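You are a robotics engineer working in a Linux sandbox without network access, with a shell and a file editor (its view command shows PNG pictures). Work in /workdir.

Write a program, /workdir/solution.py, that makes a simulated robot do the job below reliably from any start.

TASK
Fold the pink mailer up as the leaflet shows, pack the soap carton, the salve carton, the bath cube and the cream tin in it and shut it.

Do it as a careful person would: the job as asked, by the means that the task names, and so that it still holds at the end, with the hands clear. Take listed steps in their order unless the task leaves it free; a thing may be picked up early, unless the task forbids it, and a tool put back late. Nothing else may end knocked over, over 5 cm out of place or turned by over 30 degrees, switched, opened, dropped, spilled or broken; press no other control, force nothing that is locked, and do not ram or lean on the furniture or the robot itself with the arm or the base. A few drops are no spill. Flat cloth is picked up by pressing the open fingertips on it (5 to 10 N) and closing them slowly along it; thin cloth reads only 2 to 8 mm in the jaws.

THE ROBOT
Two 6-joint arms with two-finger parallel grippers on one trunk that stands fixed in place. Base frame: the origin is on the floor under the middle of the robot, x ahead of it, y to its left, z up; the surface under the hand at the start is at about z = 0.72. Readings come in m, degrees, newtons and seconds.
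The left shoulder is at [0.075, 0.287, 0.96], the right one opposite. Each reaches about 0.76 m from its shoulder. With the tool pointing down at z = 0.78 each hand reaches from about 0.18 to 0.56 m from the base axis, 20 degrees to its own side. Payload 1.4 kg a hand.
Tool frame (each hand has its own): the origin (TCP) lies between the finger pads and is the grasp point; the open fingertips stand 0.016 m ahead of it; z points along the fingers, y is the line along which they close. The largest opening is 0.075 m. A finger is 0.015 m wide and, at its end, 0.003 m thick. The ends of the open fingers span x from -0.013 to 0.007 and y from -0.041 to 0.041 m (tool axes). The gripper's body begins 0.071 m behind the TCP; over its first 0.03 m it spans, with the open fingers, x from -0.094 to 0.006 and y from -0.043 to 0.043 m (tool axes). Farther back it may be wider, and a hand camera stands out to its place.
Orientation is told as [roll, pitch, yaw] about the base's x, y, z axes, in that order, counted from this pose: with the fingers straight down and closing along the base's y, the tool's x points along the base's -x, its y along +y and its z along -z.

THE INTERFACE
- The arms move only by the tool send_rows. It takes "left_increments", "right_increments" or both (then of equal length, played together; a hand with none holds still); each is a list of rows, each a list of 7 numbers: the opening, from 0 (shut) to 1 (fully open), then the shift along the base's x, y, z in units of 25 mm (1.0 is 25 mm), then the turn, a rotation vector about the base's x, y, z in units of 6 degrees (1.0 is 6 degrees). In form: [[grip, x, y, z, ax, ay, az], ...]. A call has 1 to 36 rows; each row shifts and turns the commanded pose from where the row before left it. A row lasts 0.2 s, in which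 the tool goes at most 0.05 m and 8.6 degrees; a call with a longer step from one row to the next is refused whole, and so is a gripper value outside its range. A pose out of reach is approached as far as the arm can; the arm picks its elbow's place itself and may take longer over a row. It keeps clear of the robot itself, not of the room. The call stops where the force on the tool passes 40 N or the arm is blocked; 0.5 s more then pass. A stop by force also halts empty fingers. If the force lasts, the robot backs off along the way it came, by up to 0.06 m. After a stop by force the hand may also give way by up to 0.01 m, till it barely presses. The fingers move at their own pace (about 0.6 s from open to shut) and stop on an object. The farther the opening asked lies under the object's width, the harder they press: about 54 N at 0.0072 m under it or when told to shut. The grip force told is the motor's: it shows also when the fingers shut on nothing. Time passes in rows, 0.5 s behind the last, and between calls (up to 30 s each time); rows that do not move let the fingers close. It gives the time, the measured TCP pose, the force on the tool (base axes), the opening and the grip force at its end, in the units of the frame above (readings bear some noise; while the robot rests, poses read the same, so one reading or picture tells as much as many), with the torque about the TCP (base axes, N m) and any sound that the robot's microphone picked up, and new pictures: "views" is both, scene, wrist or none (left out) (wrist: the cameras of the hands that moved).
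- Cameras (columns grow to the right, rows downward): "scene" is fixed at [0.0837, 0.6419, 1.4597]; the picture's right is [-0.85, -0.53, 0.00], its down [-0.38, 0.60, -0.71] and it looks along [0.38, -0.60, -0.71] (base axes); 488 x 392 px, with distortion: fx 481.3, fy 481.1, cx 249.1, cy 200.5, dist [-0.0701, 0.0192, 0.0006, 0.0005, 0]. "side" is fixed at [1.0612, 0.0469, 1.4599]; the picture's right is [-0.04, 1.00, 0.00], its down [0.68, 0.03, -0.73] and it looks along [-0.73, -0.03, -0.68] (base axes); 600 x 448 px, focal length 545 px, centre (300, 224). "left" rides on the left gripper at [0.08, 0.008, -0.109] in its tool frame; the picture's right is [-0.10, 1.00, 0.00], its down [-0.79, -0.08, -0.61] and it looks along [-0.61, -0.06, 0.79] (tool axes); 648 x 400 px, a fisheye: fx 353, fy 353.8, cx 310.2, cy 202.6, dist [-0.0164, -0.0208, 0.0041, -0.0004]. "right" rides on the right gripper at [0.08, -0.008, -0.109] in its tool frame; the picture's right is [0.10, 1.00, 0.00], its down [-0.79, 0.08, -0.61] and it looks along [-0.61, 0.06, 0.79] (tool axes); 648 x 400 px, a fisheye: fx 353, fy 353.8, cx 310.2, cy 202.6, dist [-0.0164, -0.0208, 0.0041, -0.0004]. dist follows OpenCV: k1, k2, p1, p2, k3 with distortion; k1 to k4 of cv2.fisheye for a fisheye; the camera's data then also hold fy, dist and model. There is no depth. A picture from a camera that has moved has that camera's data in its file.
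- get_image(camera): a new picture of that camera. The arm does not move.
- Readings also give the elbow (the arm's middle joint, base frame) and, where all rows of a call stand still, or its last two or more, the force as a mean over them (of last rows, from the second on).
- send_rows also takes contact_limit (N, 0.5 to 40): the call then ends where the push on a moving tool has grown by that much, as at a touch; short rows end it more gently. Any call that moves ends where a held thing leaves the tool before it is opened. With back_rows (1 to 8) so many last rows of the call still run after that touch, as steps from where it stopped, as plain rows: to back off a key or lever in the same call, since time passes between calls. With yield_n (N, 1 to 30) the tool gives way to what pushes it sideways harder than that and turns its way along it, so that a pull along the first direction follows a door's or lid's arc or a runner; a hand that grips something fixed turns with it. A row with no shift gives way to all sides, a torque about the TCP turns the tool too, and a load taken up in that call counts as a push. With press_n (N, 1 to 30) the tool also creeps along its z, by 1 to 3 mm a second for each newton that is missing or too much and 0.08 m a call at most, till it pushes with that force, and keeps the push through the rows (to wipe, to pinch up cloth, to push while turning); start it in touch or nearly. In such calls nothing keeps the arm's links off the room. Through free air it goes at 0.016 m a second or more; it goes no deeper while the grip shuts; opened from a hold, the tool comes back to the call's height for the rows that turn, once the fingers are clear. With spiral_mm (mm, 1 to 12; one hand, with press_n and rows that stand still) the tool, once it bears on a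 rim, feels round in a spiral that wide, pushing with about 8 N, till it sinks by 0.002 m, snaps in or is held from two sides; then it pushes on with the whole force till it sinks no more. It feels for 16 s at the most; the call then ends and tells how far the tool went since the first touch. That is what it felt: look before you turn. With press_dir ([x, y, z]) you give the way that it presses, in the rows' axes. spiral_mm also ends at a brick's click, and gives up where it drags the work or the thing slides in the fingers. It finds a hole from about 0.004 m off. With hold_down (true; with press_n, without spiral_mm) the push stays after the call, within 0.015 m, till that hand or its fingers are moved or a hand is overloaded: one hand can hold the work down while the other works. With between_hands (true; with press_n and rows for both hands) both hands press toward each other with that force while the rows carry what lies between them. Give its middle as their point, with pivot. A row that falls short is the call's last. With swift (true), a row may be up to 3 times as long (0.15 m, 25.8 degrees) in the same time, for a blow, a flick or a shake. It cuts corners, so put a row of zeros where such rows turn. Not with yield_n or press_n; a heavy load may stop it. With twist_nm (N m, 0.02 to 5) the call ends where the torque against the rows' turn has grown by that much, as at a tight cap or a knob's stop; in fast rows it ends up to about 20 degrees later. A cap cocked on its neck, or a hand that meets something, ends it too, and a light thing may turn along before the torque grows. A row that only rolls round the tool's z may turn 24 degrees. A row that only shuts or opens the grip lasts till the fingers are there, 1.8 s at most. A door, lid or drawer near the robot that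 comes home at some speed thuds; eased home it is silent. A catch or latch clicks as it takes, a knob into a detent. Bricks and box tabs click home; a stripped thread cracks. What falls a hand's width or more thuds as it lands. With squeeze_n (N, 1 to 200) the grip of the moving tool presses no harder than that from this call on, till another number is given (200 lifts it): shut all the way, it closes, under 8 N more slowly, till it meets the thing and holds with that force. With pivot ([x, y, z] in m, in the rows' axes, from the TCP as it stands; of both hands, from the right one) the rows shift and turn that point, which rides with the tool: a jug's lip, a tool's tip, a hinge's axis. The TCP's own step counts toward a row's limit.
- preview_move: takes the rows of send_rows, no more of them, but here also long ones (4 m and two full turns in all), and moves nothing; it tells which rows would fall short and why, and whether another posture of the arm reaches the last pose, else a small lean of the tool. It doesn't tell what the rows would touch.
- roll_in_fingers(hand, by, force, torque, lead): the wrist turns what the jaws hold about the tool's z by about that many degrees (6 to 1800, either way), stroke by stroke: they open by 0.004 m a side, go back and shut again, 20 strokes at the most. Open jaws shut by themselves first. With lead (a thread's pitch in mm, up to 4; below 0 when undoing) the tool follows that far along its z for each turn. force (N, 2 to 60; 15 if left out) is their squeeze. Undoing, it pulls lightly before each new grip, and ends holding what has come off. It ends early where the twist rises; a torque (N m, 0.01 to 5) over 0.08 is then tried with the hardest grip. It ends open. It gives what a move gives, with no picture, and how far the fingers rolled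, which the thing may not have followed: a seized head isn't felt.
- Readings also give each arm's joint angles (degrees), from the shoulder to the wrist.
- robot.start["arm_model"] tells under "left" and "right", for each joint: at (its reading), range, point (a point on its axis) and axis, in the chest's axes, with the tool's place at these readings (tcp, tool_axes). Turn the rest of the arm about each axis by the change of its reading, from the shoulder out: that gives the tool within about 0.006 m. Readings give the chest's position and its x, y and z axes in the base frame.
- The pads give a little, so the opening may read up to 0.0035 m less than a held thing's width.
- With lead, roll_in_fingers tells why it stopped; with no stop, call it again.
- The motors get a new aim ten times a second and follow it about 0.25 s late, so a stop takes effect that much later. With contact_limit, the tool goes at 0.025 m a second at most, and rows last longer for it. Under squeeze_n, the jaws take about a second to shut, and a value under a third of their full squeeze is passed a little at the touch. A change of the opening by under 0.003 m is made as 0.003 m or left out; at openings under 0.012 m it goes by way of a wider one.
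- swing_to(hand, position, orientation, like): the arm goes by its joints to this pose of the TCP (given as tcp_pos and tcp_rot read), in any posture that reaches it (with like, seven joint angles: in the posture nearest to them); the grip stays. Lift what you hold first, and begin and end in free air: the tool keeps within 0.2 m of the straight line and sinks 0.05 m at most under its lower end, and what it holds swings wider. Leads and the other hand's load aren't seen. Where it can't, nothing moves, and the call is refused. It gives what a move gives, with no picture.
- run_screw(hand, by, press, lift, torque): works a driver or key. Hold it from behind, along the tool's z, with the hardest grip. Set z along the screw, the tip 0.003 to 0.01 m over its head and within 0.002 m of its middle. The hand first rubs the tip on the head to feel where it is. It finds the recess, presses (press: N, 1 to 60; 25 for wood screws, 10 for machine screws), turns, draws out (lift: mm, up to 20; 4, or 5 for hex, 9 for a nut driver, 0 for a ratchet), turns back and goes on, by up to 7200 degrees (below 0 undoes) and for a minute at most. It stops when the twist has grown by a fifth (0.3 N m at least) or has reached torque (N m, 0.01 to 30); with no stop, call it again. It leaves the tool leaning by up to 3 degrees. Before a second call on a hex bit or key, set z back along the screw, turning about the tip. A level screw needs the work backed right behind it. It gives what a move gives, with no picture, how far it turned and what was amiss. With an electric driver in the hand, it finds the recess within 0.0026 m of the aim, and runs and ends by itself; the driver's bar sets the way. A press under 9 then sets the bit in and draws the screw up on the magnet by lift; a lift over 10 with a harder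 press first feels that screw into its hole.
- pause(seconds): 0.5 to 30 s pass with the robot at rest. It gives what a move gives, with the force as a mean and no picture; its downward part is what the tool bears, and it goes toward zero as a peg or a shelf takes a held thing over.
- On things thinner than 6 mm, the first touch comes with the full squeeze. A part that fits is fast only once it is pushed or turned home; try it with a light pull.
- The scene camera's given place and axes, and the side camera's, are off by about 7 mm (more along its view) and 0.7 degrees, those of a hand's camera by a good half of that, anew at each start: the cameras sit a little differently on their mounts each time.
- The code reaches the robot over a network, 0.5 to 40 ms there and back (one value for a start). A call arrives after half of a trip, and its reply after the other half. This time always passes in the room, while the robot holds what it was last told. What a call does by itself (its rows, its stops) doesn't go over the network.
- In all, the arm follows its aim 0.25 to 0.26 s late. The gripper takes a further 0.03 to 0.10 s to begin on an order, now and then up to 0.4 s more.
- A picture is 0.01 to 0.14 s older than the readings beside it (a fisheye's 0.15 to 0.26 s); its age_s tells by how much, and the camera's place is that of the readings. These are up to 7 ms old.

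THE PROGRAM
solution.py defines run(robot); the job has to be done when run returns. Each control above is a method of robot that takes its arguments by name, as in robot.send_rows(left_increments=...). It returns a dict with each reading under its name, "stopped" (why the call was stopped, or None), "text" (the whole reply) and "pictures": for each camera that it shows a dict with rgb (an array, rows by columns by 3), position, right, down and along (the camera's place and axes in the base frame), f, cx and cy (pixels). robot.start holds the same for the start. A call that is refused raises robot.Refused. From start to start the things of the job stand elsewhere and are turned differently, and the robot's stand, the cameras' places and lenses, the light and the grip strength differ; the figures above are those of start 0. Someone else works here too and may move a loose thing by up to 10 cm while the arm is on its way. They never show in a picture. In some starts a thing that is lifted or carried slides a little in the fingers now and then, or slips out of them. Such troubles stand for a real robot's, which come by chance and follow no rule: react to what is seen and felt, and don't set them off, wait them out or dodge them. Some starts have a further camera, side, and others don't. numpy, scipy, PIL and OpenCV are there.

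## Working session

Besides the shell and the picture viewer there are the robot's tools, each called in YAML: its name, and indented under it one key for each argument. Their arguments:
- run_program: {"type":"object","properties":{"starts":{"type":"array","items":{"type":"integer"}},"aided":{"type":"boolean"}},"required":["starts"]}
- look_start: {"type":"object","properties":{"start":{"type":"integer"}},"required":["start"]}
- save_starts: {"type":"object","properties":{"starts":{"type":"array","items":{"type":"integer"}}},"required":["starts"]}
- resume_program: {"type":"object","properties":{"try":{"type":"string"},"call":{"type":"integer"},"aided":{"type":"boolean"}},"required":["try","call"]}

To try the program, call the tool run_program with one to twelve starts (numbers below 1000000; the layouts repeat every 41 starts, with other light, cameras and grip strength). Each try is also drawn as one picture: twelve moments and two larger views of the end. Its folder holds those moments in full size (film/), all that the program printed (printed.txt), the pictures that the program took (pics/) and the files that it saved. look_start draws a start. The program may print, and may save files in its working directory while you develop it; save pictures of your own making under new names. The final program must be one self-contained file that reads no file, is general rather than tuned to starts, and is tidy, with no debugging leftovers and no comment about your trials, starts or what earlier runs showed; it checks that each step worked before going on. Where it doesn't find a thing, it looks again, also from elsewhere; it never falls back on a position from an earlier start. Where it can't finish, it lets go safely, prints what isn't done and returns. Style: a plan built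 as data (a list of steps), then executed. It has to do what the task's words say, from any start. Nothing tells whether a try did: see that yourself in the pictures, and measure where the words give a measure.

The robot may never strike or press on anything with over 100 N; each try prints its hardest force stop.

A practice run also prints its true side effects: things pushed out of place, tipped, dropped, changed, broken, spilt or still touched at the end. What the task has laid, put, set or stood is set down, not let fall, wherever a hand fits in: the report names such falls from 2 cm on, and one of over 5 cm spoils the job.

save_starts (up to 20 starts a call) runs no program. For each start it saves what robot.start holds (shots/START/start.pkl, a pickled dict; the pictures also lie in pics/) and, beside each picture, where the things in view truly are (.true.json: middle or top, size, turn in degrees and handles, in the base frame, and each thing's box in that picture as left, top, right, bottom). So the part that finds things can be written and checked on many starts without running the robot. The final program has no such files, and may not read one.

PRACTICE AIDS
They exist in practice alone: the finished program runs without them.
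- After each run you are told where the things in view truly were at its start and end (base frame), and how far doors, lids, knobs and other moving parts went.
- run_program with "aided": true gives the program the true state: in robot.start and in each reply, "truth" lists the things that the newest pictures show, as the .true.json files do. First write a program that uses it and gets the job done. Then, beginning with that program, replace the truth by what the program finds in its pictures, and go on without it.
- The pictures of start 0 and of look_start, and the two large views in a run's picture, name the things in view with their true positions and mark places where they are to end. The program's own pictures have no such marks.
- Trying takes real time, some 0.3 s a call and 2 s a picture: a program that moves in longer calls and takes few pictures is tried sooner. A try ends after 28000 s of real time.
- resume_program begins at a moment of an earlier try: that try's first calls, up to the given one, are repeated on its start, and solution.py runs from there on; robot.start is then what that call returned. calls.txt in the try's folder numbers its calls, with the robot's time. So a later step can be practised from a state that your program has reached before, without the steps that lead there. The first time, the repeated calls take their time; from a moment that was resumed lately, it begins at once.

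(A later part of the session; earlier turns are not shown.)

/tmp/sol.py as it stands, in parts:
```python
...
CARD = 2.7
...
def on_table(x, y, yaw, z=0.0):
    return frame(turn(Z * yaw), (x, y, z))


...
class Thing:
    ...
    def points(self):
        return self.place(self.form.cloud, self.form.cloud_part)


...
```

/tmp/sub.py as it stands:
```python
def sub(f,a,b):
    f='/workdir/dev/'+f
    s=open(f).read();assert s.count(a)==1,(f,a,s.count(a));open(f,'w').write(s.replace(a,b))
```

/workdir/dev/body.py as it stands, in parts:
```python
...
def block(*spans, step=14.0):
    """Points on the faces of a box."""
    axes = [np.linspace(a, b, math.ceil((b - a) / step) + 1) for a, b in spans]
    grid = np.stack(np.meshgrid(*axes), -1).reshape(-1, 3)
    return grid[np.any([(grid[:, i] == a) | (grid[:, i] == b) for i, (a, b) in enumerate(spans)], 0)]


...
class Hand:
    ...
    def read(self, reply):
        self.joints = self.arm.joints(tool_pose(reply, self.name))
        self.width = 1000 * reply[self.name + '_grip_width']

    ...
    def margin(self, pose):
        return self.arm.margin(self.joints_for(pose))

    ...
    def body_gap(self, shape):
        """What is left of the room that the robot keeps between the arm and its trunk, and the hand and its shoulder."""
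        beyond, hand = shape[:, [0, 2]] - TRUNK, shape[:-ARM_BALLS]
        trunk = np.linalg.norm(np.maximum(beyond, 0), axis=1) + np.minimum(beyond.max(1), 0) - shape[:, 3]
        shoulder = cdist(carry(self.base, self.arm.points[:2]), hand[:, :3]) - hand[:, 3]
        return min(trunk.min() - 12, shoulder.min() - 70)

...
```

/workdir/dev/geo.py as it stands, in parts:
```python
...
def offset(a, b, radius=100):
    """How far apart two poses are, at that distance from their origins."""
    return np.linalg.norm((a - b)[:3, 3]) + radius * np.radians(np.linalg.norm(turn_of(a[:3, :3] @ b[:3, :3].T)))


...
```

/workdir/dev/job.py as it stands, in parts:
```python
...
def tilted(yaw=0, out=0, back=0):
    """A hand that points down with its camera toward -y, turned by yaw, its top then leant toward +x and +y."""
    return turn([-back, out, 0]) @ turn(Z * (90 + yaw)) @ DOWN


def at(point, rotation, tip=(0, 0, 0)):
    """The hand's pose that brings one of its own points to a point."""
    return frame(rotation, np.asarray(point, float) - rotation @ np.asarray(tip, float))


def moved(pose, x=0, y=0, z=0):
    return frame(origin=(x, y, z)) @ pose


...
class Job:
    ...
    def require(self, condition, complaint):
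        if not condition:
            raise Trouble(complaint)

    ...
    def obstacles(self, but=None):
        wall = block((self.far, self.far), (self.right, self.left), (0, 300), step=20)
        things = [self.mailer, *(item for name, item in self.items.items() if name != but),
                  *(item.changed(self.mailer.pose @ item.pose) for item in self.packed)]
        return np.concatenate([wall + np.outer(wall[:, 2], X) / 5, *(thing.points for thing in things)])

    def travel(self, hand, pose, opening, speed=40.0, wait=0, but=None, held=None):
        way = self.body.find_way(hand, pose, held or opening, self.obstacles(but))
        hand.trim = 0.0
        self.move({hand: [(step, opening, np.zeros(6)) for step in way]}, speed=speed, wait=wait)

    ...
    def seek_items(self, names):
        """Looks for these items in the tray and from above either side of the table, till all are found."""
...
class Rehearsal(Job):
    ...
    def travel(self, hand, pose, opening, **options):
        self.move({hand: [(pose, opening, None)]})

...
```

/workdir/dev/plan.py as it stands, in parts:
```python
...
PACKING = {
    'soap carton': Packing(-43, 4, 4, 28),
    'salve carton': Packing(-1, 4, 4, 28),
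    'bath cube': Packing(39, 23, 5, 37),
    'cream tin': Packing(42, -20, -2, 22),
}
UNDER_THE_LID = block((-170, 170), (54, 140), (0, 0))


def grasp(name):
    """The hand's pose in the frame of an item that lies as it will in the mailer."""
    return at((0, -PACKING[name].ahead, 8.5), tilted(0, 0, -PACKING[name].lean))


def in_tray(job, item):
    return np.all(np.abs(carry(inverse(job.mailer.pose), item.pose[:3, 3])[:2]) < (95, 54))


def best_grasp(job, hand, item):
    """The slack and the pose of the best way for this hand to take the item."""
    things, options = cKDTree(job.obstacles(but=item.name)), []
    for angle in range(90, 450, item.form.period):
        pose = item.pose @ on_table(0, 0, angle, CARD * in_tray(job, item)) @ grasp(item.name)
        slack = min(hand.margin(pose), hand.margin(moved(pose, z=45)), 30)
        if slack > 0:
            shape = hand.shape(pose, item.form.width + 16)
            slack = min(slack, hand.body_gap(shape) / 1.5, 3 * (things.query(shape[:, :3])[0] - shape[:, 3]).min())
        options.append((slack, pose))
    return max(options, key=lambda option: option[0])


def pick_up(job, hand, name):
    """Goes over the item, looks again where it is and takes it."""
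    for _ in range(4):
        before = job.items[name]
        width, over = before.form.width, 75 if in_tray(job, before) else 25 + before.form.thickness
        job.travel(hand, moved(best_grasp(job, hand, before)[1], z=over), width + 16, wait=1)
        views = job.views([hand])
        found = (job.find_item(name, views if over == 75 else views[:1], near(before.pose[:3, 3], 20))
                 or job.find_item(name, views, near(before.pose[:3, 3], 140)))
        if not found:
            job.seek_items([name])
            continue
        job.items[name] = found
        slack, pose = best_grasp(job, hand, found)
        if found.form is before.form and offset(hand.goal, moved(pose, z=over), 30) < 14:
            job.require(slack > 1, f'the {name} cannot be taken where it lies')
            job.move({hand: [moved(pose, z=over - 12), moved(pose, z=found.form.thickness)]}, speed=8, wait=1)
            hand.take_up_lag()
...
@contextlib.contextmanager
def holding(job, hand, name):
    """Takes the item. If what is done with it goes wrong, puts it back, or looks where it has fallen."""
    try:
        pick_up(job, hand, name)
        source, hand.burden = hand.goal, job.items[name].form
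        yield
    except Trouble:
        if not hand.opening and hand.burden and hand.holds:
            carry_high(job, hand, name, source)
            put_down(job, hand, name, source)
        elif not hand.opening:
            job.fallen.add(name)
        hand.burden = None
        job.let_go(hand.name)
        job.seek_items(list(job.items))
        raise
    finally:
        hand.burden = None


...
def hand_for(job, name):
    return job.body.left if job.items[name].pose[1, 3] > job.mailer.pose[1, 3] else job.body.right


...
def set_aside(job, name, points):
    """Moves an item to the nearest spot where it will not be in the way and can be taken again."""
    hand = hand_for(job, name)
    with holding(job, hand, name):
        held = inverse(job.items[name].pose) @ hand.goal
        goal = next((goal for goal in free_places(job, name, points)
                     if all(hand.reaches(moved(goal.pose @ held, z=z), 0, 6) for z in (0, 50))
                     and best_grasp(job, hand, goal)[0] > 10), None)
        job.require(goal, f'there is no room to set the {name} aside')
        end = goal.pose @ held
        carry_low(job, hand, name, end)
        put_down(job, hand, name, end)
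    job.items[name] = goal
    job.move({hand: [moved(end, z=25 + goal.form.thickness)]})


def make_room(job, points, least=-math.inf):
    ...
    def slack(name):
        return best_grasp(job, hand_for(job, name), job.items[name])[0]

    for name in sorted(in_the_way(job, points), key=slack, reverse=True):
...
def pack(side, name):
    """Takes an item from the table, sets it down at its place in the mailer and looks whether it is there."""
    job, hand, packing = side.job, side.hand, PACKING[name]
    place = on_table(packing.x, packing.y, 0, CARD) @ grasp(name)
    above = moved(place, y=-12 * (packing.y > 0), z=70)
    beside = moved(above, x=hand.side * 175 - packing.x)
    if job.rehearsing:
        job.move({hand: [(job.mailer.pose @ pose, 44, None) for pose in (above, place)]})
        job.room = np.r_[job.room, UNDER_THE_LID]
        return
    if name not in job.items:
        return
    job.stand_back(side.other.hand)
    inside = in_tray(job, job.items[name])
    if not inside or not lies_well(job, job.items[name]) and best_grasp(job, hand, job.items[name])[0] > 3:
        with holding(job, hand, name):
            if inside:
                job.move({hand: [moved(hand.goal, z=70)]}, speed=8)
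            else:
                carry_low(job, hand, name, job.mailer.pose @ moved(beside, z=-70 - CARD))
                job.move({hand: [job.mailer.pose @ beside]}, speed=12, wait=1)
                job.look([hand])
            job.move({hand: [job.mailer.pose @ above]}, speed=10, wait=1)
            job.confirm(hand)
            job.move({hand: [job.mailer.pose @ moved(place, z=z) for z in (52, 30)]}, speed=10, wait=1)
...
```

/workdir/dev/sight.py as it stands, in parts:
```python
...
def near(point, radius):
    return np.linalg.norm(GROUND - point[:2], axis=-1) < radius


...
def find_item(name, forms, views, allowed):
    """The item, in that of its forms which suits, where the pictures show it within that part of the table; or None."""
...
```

```bash
cd /workdir/dev; cat sight.py; cat dry.py; cat /workdir/runs/133_start41/printed.txt; cat /workdir/runs/133_start48/printed.txt; cat /workdir/runs/133_start40/printed.txt; ls /workdir/runs/133_start41
```

```text
from things import *

# ---------------------------------------------------------------- seeing
# Colours are told by red = log(R / G), blue = log(B / G) and the brightest channel. The green mat tells the
# camera's cast, which is taken out first; for the goods this is done more finely, picture by picture.

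COLOURS = {
    'mailer': (lambda r, b, light: (r > 0.11) & (b > -0.1 - 0.15 * r) & (b < 0.1) & (light > np.where(r > 0.33, 48, 75)), (1, -1, 0)),
    'mat': (lambda r, b, light: (r < -0.04) & (b < -0.06) & (b > -0.31) & (light > 30), None),
    'soap carton': (lambda r, b, light: (r < 0.03) & (r > -0.3) & (b < -0.33) & (light > 50), (0.6, 0.6, -1)),
    'salve carton': (lambda r, b, light: (r > 0.03) & (b < -0.3 - 0.7 * r) & (light > 80), (1, 0, -0.8)),
    'bath cube': (lambda r, b, light: (r > 0.05) & (b > 0.09) & (light > np.where((r > 0.2) & (b > 0.12), 20, 60)), (0.3, -1, 0.8)),
    'cream tin': (lambda r, b, light: (r < 0.02) & (b > 0.05) & (light > 70), (0, -0.4, 1)),
}
GOODS = tuple(COLOURS)[2:]
MAT_TINT = (-0.14, -0.19)


def tints(rgb):
    logs = np.log(rgb + 6)
    return np.stack([logs[..., 0] - logs[..., 1], logs[..., 2] - logs[..., 1]])


def cast_of(picture, pose):
    """How far a camera's colours are off, beyond what does no harm; the picture must show much of the table."""
    table = np.stack(np.meshgrid(np.arange(250, 650, 4), np.arange(-450, 450, 4), 0), -1)[:, :, 0]
    colours = sample(cv2.blur(picture['rgb'].astype(np.float32), (3, 3)), project(picture, pose, table))
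    red, blue = tint = tints(colours)
    mat = (red < -0.03) & (blue < 0.05) & (blue > -0.4) & (red + blue < -0.18) & (colours.max(-1) > 60)
    cast = np.median(tint[:, mat], axis=1) - MAT_TINT if mat.sum() > 300 else np.zeros(2)
    return cast - np.clip(cast, (-0.05, -0.025), (0.01, 0.025))


class View:
    """A picture, its camera's pose in the world and how well that is known (mm, degrees)."""

    def __init__(self, picture, pose, doubt, balls=(), hand=None, cast=(0, 0)):
        self.picture, self.pose, self.doubt, self.hand, self.screen = picture, pose, doubt, hand, None
        self.grain = 1.25 * max(pose[2, 3], 150) / picture['f']
        self.rgb = picture['rgb'].astype(np.float32)
        soft = cv2.GaussianBlur(self.rgb, (0, 0), 0.8)
        tint, light = tints(soft) - np.float32(cast)[:, None, None], soft.max(-1)
        self.masks = {name: COLOURS[name][0](*tint, light) for name in ('mailer', 'mat')}
        mat = self.masks['mat'] & (light > 60)
        if mat.sum() > 3000:
            tint -= (np.median(tint[:, mat], axis=1) - MAT_TINT)[:, None, None]
        self.masks.update({name: COLOURS[name][0](*tint, light) for name in GOODS})
        robot = (light < 85).astype(np.uint8)
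        for *centre, radius in balls:
            far = np.linalg.norm(centre - pose[:3, 3])
            if (centre - pose[:3, 3]) @ pose[:3, 2] > 0.4 * far:
                cv2.circle(robot, self.pixels(centre).astype(int).tolist(), int(picture['f'] * (1.8 * radius + 14) / far), 1, -1)
        self.robot, self.glare, self.known = robot > 0, soft.min(-1) > 200, {}

    def corrected(self, by):
        view = copy.copy(self)
        view.pose = shifted(self.pose, by)
        return view

    def pixels(self, points):
        return project(self.picture, self.pose, points)

    def evidence(self, name):
        """1 where a thing shows, -1 where it does not, 0 where something may hide it."""
        if name not in self.known:
            hidden = self.robot & ~self.masks['mat'] | np.any([self.masks[other] for other in GOODS], 0)
            if name in GOODS:
                hidden |= self.glare | (self.screen is not None and self.draw(self.screen, backs=True) > 0)
            self.known[name] = np.where(self.masks[name], 1, np.where(hidden, 0, -1)).astype(np.float32)
        return self.known[name]

    def draw(self, thing, backs=False):
        """The thing's silhouette; with backs, only of the panels that turn their outside to the camera."""
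        mask = np.zeros(self.rgb.shape[:2], np.uint8)
        form, poses = thing.form, thing.part_poses
        corners = np.round(16 * self.pixels(thing.place(form.loops, form.loop_part))).astype(np.int32)
        for (part, _), loop in zip(form.faces, np.split(corners, form.loop_ends)):
            if not backs or (self.pose - poses[part])[:3, 3] @ poses[part, :3, 2] < 0:
                cv2.fillPoly(mask, [loop], 255, shift=4)
        return mask

    def agreement(self, thing):
        """The areas (square mm) in the thing's outline that show it, and that show something else."""
        inside = self.evidence(thing.name)[self.draw(thing) > 0]
        return self.grain ** 2 * np.array([np.count_nonzero(inside > 0), np.count_nonzero(inside < 0)])

    def match_edges(self, thing, reach):
        """The rim points on the thing's outline, its normals there, and the pixels where the picture has that edge."""
        form = thing.form
        rim = thing.place(form.rim, form.rim_part)
        spots = self.pixels(rim)
        along = unit(self.pixels(thing.place(form.rim + form.along, form.rim_part)) - spots)
        normals = np.c_[along[:, 1], -along[:, 0]]
        ahead, behind, far_ahead, far_behind = sample(
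            self.draw(thing), spots + np.array([1.5, -1.5, 4, -4])[:, None, None] * normals, 128)
        normals[ahead > behind] *= -1
        twins = self.pixels(thing.place(form.rim + np.outer(form.across, Z), form.rim_part))
        keep = np.flatnonzero((np.minimum(ahead, behind) < 60) & (np.maximum(ahead, behind) > 200)
                              & (np.minimum(far_ahead, far_behind) < 30) & (((twins - spots) * normals).sum(1) <= 0))
        if not len(keep):
            return keep, rim[keep], normals[keep], spots[keep]
        steps = np.arange(-reach - 3, reach + 3.1, 0.5)
        line = spots[keep, None] + steps[:, None] * normals[keep, None]
        signal = sample(self.rgb @ np.array(COLOURS[thing.name][1], np.float32), line)
        shows = sample(self.evidence(thing.name), line)
        drop = np.where((shows[:, :-12] > 0.5) & (shows[:, 12:] < -0.5), signal[:, 4:-8] - signal[:, 8:-4], 0)
        steps, rows = steps[6:-6], np.arange(len(keep))
        best = (np.minimum(drop, 0.2 * drop + 24) / (1 + (steps / reach) ** 2)).argmax(1)
        window = np.clip(best[:, None] + np.arange(-3, 4), 0, len(steps) - 1)
        weights = np.maximum(drop[rows[:, None], window] - 0.5 * drop[rows, best][:, None], 0) + 1e-9
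        found = spots[keep] + ((weights * steps[window]).sum(1) / weights.sum(1))[:, None] * normals[keep]
        strong = drop[rows, best] > 10
        return keep[strong], rim[keep[strong]], normals[keep[strong]], found[strong]

    def equations(self, thing, reach):
        """How far the outline is off at each edge point, and how that changes with the thing and with the camera."""
        reach = max(3, round(reach / self.grain))
        index, points, normals, found = self.match_edges(thing, reach)
        spots, form = self.pixels(points), thing.form
        slope = np.stack([((self.pixels(points + 0.1 * axis) - spots) * normals).sum(1) / 0.1 for axis in (X, Y, Z)], 1)

        def turning(centre):
            return np.radians(np.cross(points - centre, slope))

        columns = [slope[:, 0], slope[:, 1], turning(thing.pose[:3, 3])[:, 2]]
        for number, crease in enumerate(form.creases):
            (_, point, axis, _), pose = form.parts[crease], thing.part_poses[number + 1]
            columns.append(turning(carry(pose, (*point, CARD / 2))) @ pose[:3, :3] @ axis
                           * form.carries[form.rim_part[index], number])
        misses = ((found - spots) * normals).sum(1)
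        weights = 0.7 / np.sqrt(1 + (5 * misses / reach) ** 2) / max(1.0, reach / 8)
        return (weights[:, None] * np.stack(columns, 1), -weights[:, None] * np.c_[slope, turning(self.pose[:3, 3])],
                weights * misses)


def shifted(pose, six):
    """A pose moved along and turned about the world's axes, round its own origin."""
    return frame(turn(six[3:]) @ pose[:3, :3], pose[:3, 3] + six[:3])


def fit(thing, views, doubt, reaches):
    """Fits a thing's outline to the pictures, within the doubts on its x, y, yaw and creases and on the cameras.

    Gives the thing, each camera's correction, and the inverse covariance of all that.
    """
    count = len(doubt)
    prior = 1 / np.concatenate([doubt] + [np.repeat(view.doubt, 3) for view in views]) ** 2
    change, now = np.zeros(len(prior)), thing
    for reach in reaches:
        normal, pull = np.diag(prior), -prior * change
        for number, view in enumerate(views):
            own = np.r_[:count, count + 6 * number:count + 6 * number + 6]
            by_thing, by_camera, misses = view.corrected(change[own[count:]]).equations(now, reach)
            slopes = np.c_[by_thing, by_camera]
            normal[np.ix_(own, own)] += slopes.T @ slopes
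            pull[own] += slopes.T @ misses
        change += np.linalg.solve(normal, pull)
        now = thing.changed(shifted(thing.pose, np.r_[change[:2], 0, 0, 0, change[2]]),
                            {name: thing.angles[name] + by for name, by in zip(thing.form.creases, change[3:count])})
    return now, change[count:].reshape(-1, 6), normal


def agreement(thing, views):
    return sum(view.agreement(thing) for view in views)


def merit(thing, views):
    return agreement(thing, views) @ [1, -1] / len(views)


CELL = 5.0
GROUND = np.stack(np.meshgrid(np.arange(100, 900, CELL), np.arange(-650, 650, CELL), indexing='ij'), -1)


def from_above(views, image, height):
    """Each view's image laid out on the level plane at that height."""
    plane = np.dstack([GROUND, np.full(GROUND.shape[:2], height)])
    return np.array([sample(image(view), view.pixels(plane)) for view in views])


def search(thing, views, yaws, allowed=1.0):
    """The thing at the place on the table where the pictures show most of it."""
    local = carry(inverse(thing.pose), thing.points)
    base = thing.pose[2, 3]
    levels = np.round(local[:, 2] / 20) * 20
    layers = {level: from_above(views, lambda view: view.evidence(thing.name), base + level).sum(0)
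              for level in np.unique(levels)}
    if thing.name in GOODS:
        layers = {level: layer - 0.7 * cv2.blur(layer, (19, 19)) for level, layer in layers.items()}
    half, best = int(np.hypot(*local[:, :2].T).max() / CELL) + 1, []
    for yaw in yaws:
        cells = np.round(carry(on_table(0, 0, yaw), local)[:, :2] / CELL).astype(int) + half
        score = 0
        for level, layer in layers.items():
            kernel = np.zeros((2 * half + 1, 2 * half + 1), np.float32)
            np.add.at(kernel, tuple(cells[levels == level].T), 1)
            score = score + cv2.filter2D(layer, -1, kernel, borderType=cv2.BORDER_CONSTANT)
        score = np.where(allowed, score, -1e9)
        best.append((score.max(), yaw, *GROUND[np.unravel_index(score.argmax(), score.shape)]))
    _, yaw, x, y = max(best)
    return thing.changed(on_table(x, y, yaw, base))


def near(point, radius):
    return np.linalg.norm(GROUND - point[:2], axis=-1) < radius


def try_angles(thing, views, loose):
    """The thing with the loose creases bent, up to their limits, as suits the pictures best; in doubt they stay."""
    for crease, most in loose.items():
        options = [thing] + [thing.changed(angles={crease: angle}) for angle in range(-10, min(most, 130) + 1, 10)]
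        thing = max(options, key=lambda option: merit(option, views) - 60 * (option is not options[0])
                    - abs(option.angles[crease] - options[0].angles[crease]))
    return thing


def follow(expected, views, loose, locked):
    """Fits the mailer near where it is expected, or anywhere if it is not there. Gives it and the cameras' corrections."""
    doubt = [12, 12, 5] + [25 if crease in loose else 0.3 if crease in locked else 3 for crease in BLANK.creases]

    def settle(guess, rounds):
        guess = fit(guess, views, np.minimum(doubt, 12), (20, 14, 10))[0]
        for _ in range(rounds):
            guess = try_angles(guess, views, loose)
        guess = guess.changed(angles={name: angle for name, angle in expected.angles.items() if name not in loose})
        return fit(guess, views, doubt, (14, 10, 7, 5, 4, 3, 3))[:2]

    found = settle(expected, 0)
    if loose:
        tried = settle(expected, 1)
        found = tried if merit(tried[0], views) > merit(found[0], views) + 30 else found
    right, wrong = agreement(found[0], views)
    if wrong > 0.06 * right:
        yaws = yaw_of(expected.pose) + np.arange(-60, 61, 5)
        guesses = search(expected, views, yaws, near(expected.pose[:3, 3], 150)), try_angles(expected, views, loose)
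        best = max((settle(guess, 2) for guess in guesses), key=lambda result: merit(result[0], views))
        if merit(best[0], views) > merit(found[0], views) + 0.02 * right / len(views):
            return best
    return found


# Each item's forms: as it should lie, and fallen on its side.
FORMS = {
    'soap carton': (solid(62, 42, 20), solid(62, 20, 42)),
    'salve carton': (solid(68, 22, 20),),
    'bath cube': (solid(36, 36, 22), solid(36, 22, 36)),
    'cream tin': (solid(44, 0, 19), solid(40, 19, 42)),
}


def find_item(name, forms, views, allowed):
    """The item, in that of its forms which suits, where the pictures show it within that part of the table; or None."""
    found = []
    for form in forms:
        item = search(Thing(name, form, np.eye(4)), views, range(0, form.period, 15), allowed)
        item, corrections, _ = fit(item, views, [10, 10, 15 if form.period > 15 else 0.01], (10, 7, 5, 4, 3, 3))
        areas = np.array([view.corrected(by).agreement(item) for view, by in zip(views, corrections)])
        shown = (areas[:, 0] > 250) & (areas[:, 0] > areas[:, 1])
        missed = (areas[:, 1] > 500) & (areas[:, 1] > 4 * areas[:, 0])
        if shown.sum() > missed.sum():
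            found.append((areas.sum(0) @ [1, -1] * (1.1 if form is FORMS[name][0] else 1), item))
    return max(found, key=lambda option: option[0])[1] if found else None


def map_table(views, blank):
    """The mat's near edge, where the free room behind the blank ends, and the mat's right and left edge."""
    mat = from_above(views, lambda view: view.masks['mat'].astype(np.float32), 0).sum(0) > 0.5
    free = mat.astype(np.uint8)
    for x, y in np.round((blank.points[:, :2] - GROUND[0, 0]) / CELL).astype(int):
        cv2.circle(free, (int(y), int(x)), 3, 1, -1)
    labels = cv2.connectedComponents(cv2.morphologyEx(free, cv2.MORPH_OPEN, np.ones((5, 5))))[1]
    row, column = np.round((blank.pose[:2, 3] - GROUND[0, 0]) / CELL).astype(int)
    free = labels == labels[row, column]
    xs, ys, mat = GROUND[:, 0, 0], GROUND[0, :, 1], mat & free
    begins = np.percentile(xs[mat.argmax(0)][mat.any(0)], 30)
    right, left = ys[mat.sum(0) > 20][[0, -1]]
    free = cv2.morphologyEx(free.astype(np.uint8), cv2.MORPH_CLOSE, np.ones((15, 15)))
    free[-1] = 0
    ends = xs[row + free[row:].argmin(0)][np.abs(ys - blank.pose[1, 3]) < 160]
    return begins, np.percentile(ends, 25), right, left
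# offline run with a perfect robot and no vision
import harness as H
from harness import *
import glob,json,body as Bd
def truth_of(s):
    T={}
    for f in glob.glob(f'/workdir/shots/{s}/pics/*.true.json'):
        for t in json.load(open(f))['things']: T[t['name']]=t
    return T
class Fake:
    class Refused(Exception): pass
    def __init__(s,start): s.start=start;s.t=0;s.n=0;s.pics=0
    def send_rows(s,**k):
        s.t+=0.5+0.2*len(k.get('left_increments') or k['right_increments']);s.n+=1;return dict(stopped=None,heard='click')
    def pause(s,seconds): s.t+=seconds
def take(s,r):
    s.clicks+=1
    for h in s.hands.values(): h.joints=h.wanted;h.width=h.opening
Body.take=take
def views(s,hands): s.robot.pics+=len(hands)+2;return []
Job.views=views
def look(s,hands,loose=(),*a,**k): s.views(hands);return 0,[]
Job.look=look
req=Job.require
def require(s,c,m):
    if not any(w in m for w in ('fingers','go down','close','folded','slipped','come up','click','degrees','fold')): req(s,c,m)
Job.require=require
Job.find_item=lambda s,name,*a:s.items[name]
Job.view=lambda s,*a:type('V',(),{'agreement':lambda s,t:np.array([999,0])})()
def start(s):
    d=pickle.load(open(f'/workdir/shots/{s}/start.pkl','rb'));T=truth_of(s);job=Job(Fake(d))
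    job.mailer=Thing('mailer',BLANK,tpose(T['pink mailer']));job.calibrated=True
    job.items={k:Thing(k,FORMS[k][0],tpose(T[k])) for k in GOODS}
    views=[View(p,inverse(TABLE)@camera_pose(p),(1,1)) for k,p in d['pictures'].items() if k in('scene','side')]
    near,far,job.right,job.left=map_table(views,job.mailer);job.near=round(near/50)*50.;job.far=job.near+430
    return job
def dry(s,verbose=False):
    t0=time.time();job=start(s);out=[];m0=xy(job.mailer.pose)
    keep={}
    for n in ('drag','set_aside'):
        keep[n]=getattr(P,n)
        setattr(P,n,(lambda n:lambda job,*a:(out.append('D' if n=='drag' else 'A'+a[0][:2]),keep[n](job,*a))[1])(n))
    P.ATTEMPTS=1;P.print=lambda *a:out.append('!!'+str(a[0]))
    try:
        job.stand_back(*job.body.hands.values())
        plan=[(st,sp) for st in make_plan(job) for sp in st.steps]
        out+=[f'{xy(st.stance)}{st.steps[0].side[0]}' for st,sp in plan if sp is st.steps[0]]
        for i,(st,sp) in enumerate(plan):
            if i==10 and verbose: job.seek_items(['bath cube'])
            out.append(str(i));carry_out(job,st,sp)
    except Trouble as e: out.append('STOP '+str(e))
    except Exception: out.append(traceback.format_exc())
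    for n in keep: setattr(P,n,keep[n])
    print(s,m0,job.near,*out,f'| t {job.robot.t:.0f} n {job.robot.n} p {job.robot.pics} cpu {time.time()-t0:.0f}',flush=True)
    return job
if __name__=='__main__':
    for s in sys.argv[1:]: dry(int(s),True)
raise the back wall: the soap carton cannot be taken where it lies
raise the back wall: the left hand cannot reach [256. 233.  63.]
raise the back wall: the left hand cannot reach [258. 230.  69.]
raise the back wall: the left hand cannot reach [259. 235.  64.]
Stopped: could not raise the back wall. Not done: raise the back wall, raise the front wall, fold the left ears in, fold the right ears in, lift the end of the left side, lift the end of the right side, fold the right side wall, fold the left side wall, pack the soap carton, pack the salve carton, pack the bath cube, pack the cream tin, shut the lid.
fold the left ears in: the salve carton is not where it was seen
pack the soap carton: the left hand cannot reach [257. 331.  54.]
calls.txt
film
film.png
pics
printed.txt
solution.py
```

```bash
cd /workdir/dev; cat > /tmp/t.py <<'EOF'
exec(open('/tmp/sub.py').read())
sub('plan.py','''UNDER_THE_LID = block((-170, 170), (54, 140), (0, 0))


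def grasp(name):
    """The hand's pose in the frame of an item that lies as it will in the mailer."""
    return at((0, -PACKING[name].ahead, 8.5), tilted(0, 0, -PACKING[name].lean))
''','''OTHER_LEANS = (14, 0, -14, 42, -28)  # These serve only to move an item on the table.
UNDER_THE_LID = block((-170, 170), (54, 140), (0, 0))


def grasp(name, lean):
    """The hand's pose in the frame of an item that lies as it will in the mailer."""
    return at((0, -PACKING[name].ahead, 8.5), tilted(0, 0, -lean))
''')
sub('plan.py','''def best_grasp(job, hand, item):
    """The slack and the pose of the best way for this hand to take the item."""
    things, options = cKDTree(job.obstacles(but=item.name)), []
    for angle in range(90, 450, item.form.period):
        pose = item.pose @ on_table(0, 0, angle, CARD * in_tray(job, item)) @ grasp(item.name)
        slack = min(hand.margin(pose), hand.margin(moved(pose, z=45)), 30)
        if slack > 0:
            shape = hand.shape(pose, item.form.width + 16)
            slack = min(slack, hand.body_gap(shape) / 1.5, 3 * (things.query(shape[:, :3])[0] - shape[:, 3]).min())
        options.append((slack, pose))
    return max(options, key=lambda option: option[0])


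def pick_up(job, hand, name):
    """Goes over the item, looks again where it is and takes it."""
    for _ in range(4):
        before = job.items[name]
        width, over = before.form.width, 75 if in_tray(job, before) else 25 + before.form.thickness
        job.travel(hand, moved(best_grasp(job, hand, before)[1], z=over), width + 16, wait=1)
        views = job.views([hand])
        found = (job.find_item(name, views if over == 75 else views[:1], near(before.pose[:3, 3], 20))
                 or job.find_item(name, views, near(before.pose[:3, 3], 140)))
        if not found:
            job.seek_items([name])
            continue
        job.items[name] = found
        slack, pose = best_grasp(job, hand, found)
        if found.form is before.form and offset(hand.goal, moved(pose, z=over), 30) < 14:
            job.require(slack > 1, f'the {name} cannot be taken where it lies')
''','''def best_grasp(job, hand, item, leans=()):
    """The slack and the pose of the best way for this hand to take the item: as for packing, else with one of these leans."""
    things, best = cKDTree(job.obstacles(but=item.name)), (-math.inf, None)
    for lean in (PACKING[item.name].lean, *leans):
        for angle in range(90, 450, item.form.period) if best[0] < 8 else ():
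            pose = item.pose @ on_table(0, 0, angle, CARD * in_tray(job, item)) @ grasp(item.name, lean)
            over = moved(pose, z=25 + item.form.thickness)
            slack = min(hand.margin(pose), hand.margin(over), 30)
            if slack > max(0, best[0]):
                shape, above = (hand.shape(end, item.form.width + 16) for end in (pose, over))
                slack = min(slack, min(map(hand.body_gap, (shape, above))) / 1.5,
                            3 * (things.query(shape[:, :3])[0] - shape[:, 3]).min())
            best = max(best, (slack, pose), key=lambda option: option[0])
    return best


def pick_up(job, hand, name, leans):
    """Goes over the item, looks again where it is and takes it."""
    for _ in range(5):
        before = job.items[name]
        width, over = before.form.width, 75 if in_tray(job, before) else 25 + before.form.thickness
        job.travel(hand, moved(best_grasp(job, hand, before, leans)[1], z=over), width + 16, wait=1)
        views = job.views([hand])
        found = (job.find_item(name, views if over == 75 else views[:1], near(before.pose[:3, 3], 60))
                 or job.find_item(name, views, near(before.pose[:3, 3], 140)))
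        if not found:
            job.seek_items([name])
            continue
        job.items[name] = found
        slack, pose = best_grasp(job, hand, found, leans)
        job.require(slack > 1, f'the {name} cannot be taken where it lies')
        if found.form is before.form and offset(hand.goal, moved(pose, z=over), 30) < 14:
''')
sub('plan.py','''def holding(job, hand, name):
    """Takes the item. If what is done with it goes wrong, puts it back, or looks where it has fallen."""
    try:
        pick_up(job, hand, name)''','''def holding(job, hand, name, leans=()):
    """Takes the item. If what is done with it goes wrong, puts it back, or looks where it has fallen."""
    try:
        pick_up(job, hand, name, leans)''')
sub('plan.py','''    with holding(job, hand, name):
        held = inverse''','''    with holding(job, hand, name, OTHER_LEANS):
        held = inverse''')
sub('plan.py','''        return best_grasp(job, hand_for(job, name), job.items[name])[0]
''','''        return best_grasp(job, hand_for(job, name), job.items[name], OTHER_LEANS)[0]
''')
sub('plan.py','''on_table(packing.x, packing.y, 0, CARD) @ grasp(name)''','''on_table(packing.x, packing.y, 0, CARD) @ grasp(name, packing.lean)''')
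sub('plan.py','''    inside = in_tray(job, job.items[name])
''','''    inside = in_tray(job, job.items[name])
    if not inside and best_grasp(job, hand, job.items[name])[0] < 3:
        set_aside(job, name, job.mailer.points[:, :2])
''')
EOF
python3 - < /tmp/t.py; grep -n "grasp(" plan.py folds.py harness.py; cat /workdir/runs/133_start53/printed.txt; grep -n -i "reach" /workdir/runs/133_start53/calls.txt | head
```

```text
plan.py:17:def grasp(name, lean):
plan.py:26:def best_grasp(job, hand, item, leans=()):
plan.py:31:            pose = item.pose @ on_table(0, 0, angle, CARD * in_tray(job, item)) @ grasp(item.name, lean)
plan.py:47:        job.travel(hand, moved(best_grasp(job, hand, before, leans)[1], z=over), width + 16, wait=1)
plan.py:55:        slack, pose = best_grasp(job, hand, found, leans)
plan.py:152:                     and best_grasp(job, hand, goal)[0] > 10), None)
plan.py:164:        return best_grasp(job, hand_for(job, name), job.items[name], OTHER_LEANS)[0]
plan.py:180:    place = on_table(packing.x, packing.y, 0, CARD) @ grasp(name, packing.lean)
plan.py:191:    if not inside and best_grasp(job, hand, job.items[name])[0] < 3:
plan.py:193:    if not inside or not lies_well(job, job.items[name]) and best_grasp(job, hand, job.items[name])[0] > 3:
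shut the lid: a move was stopped: out of reach
```

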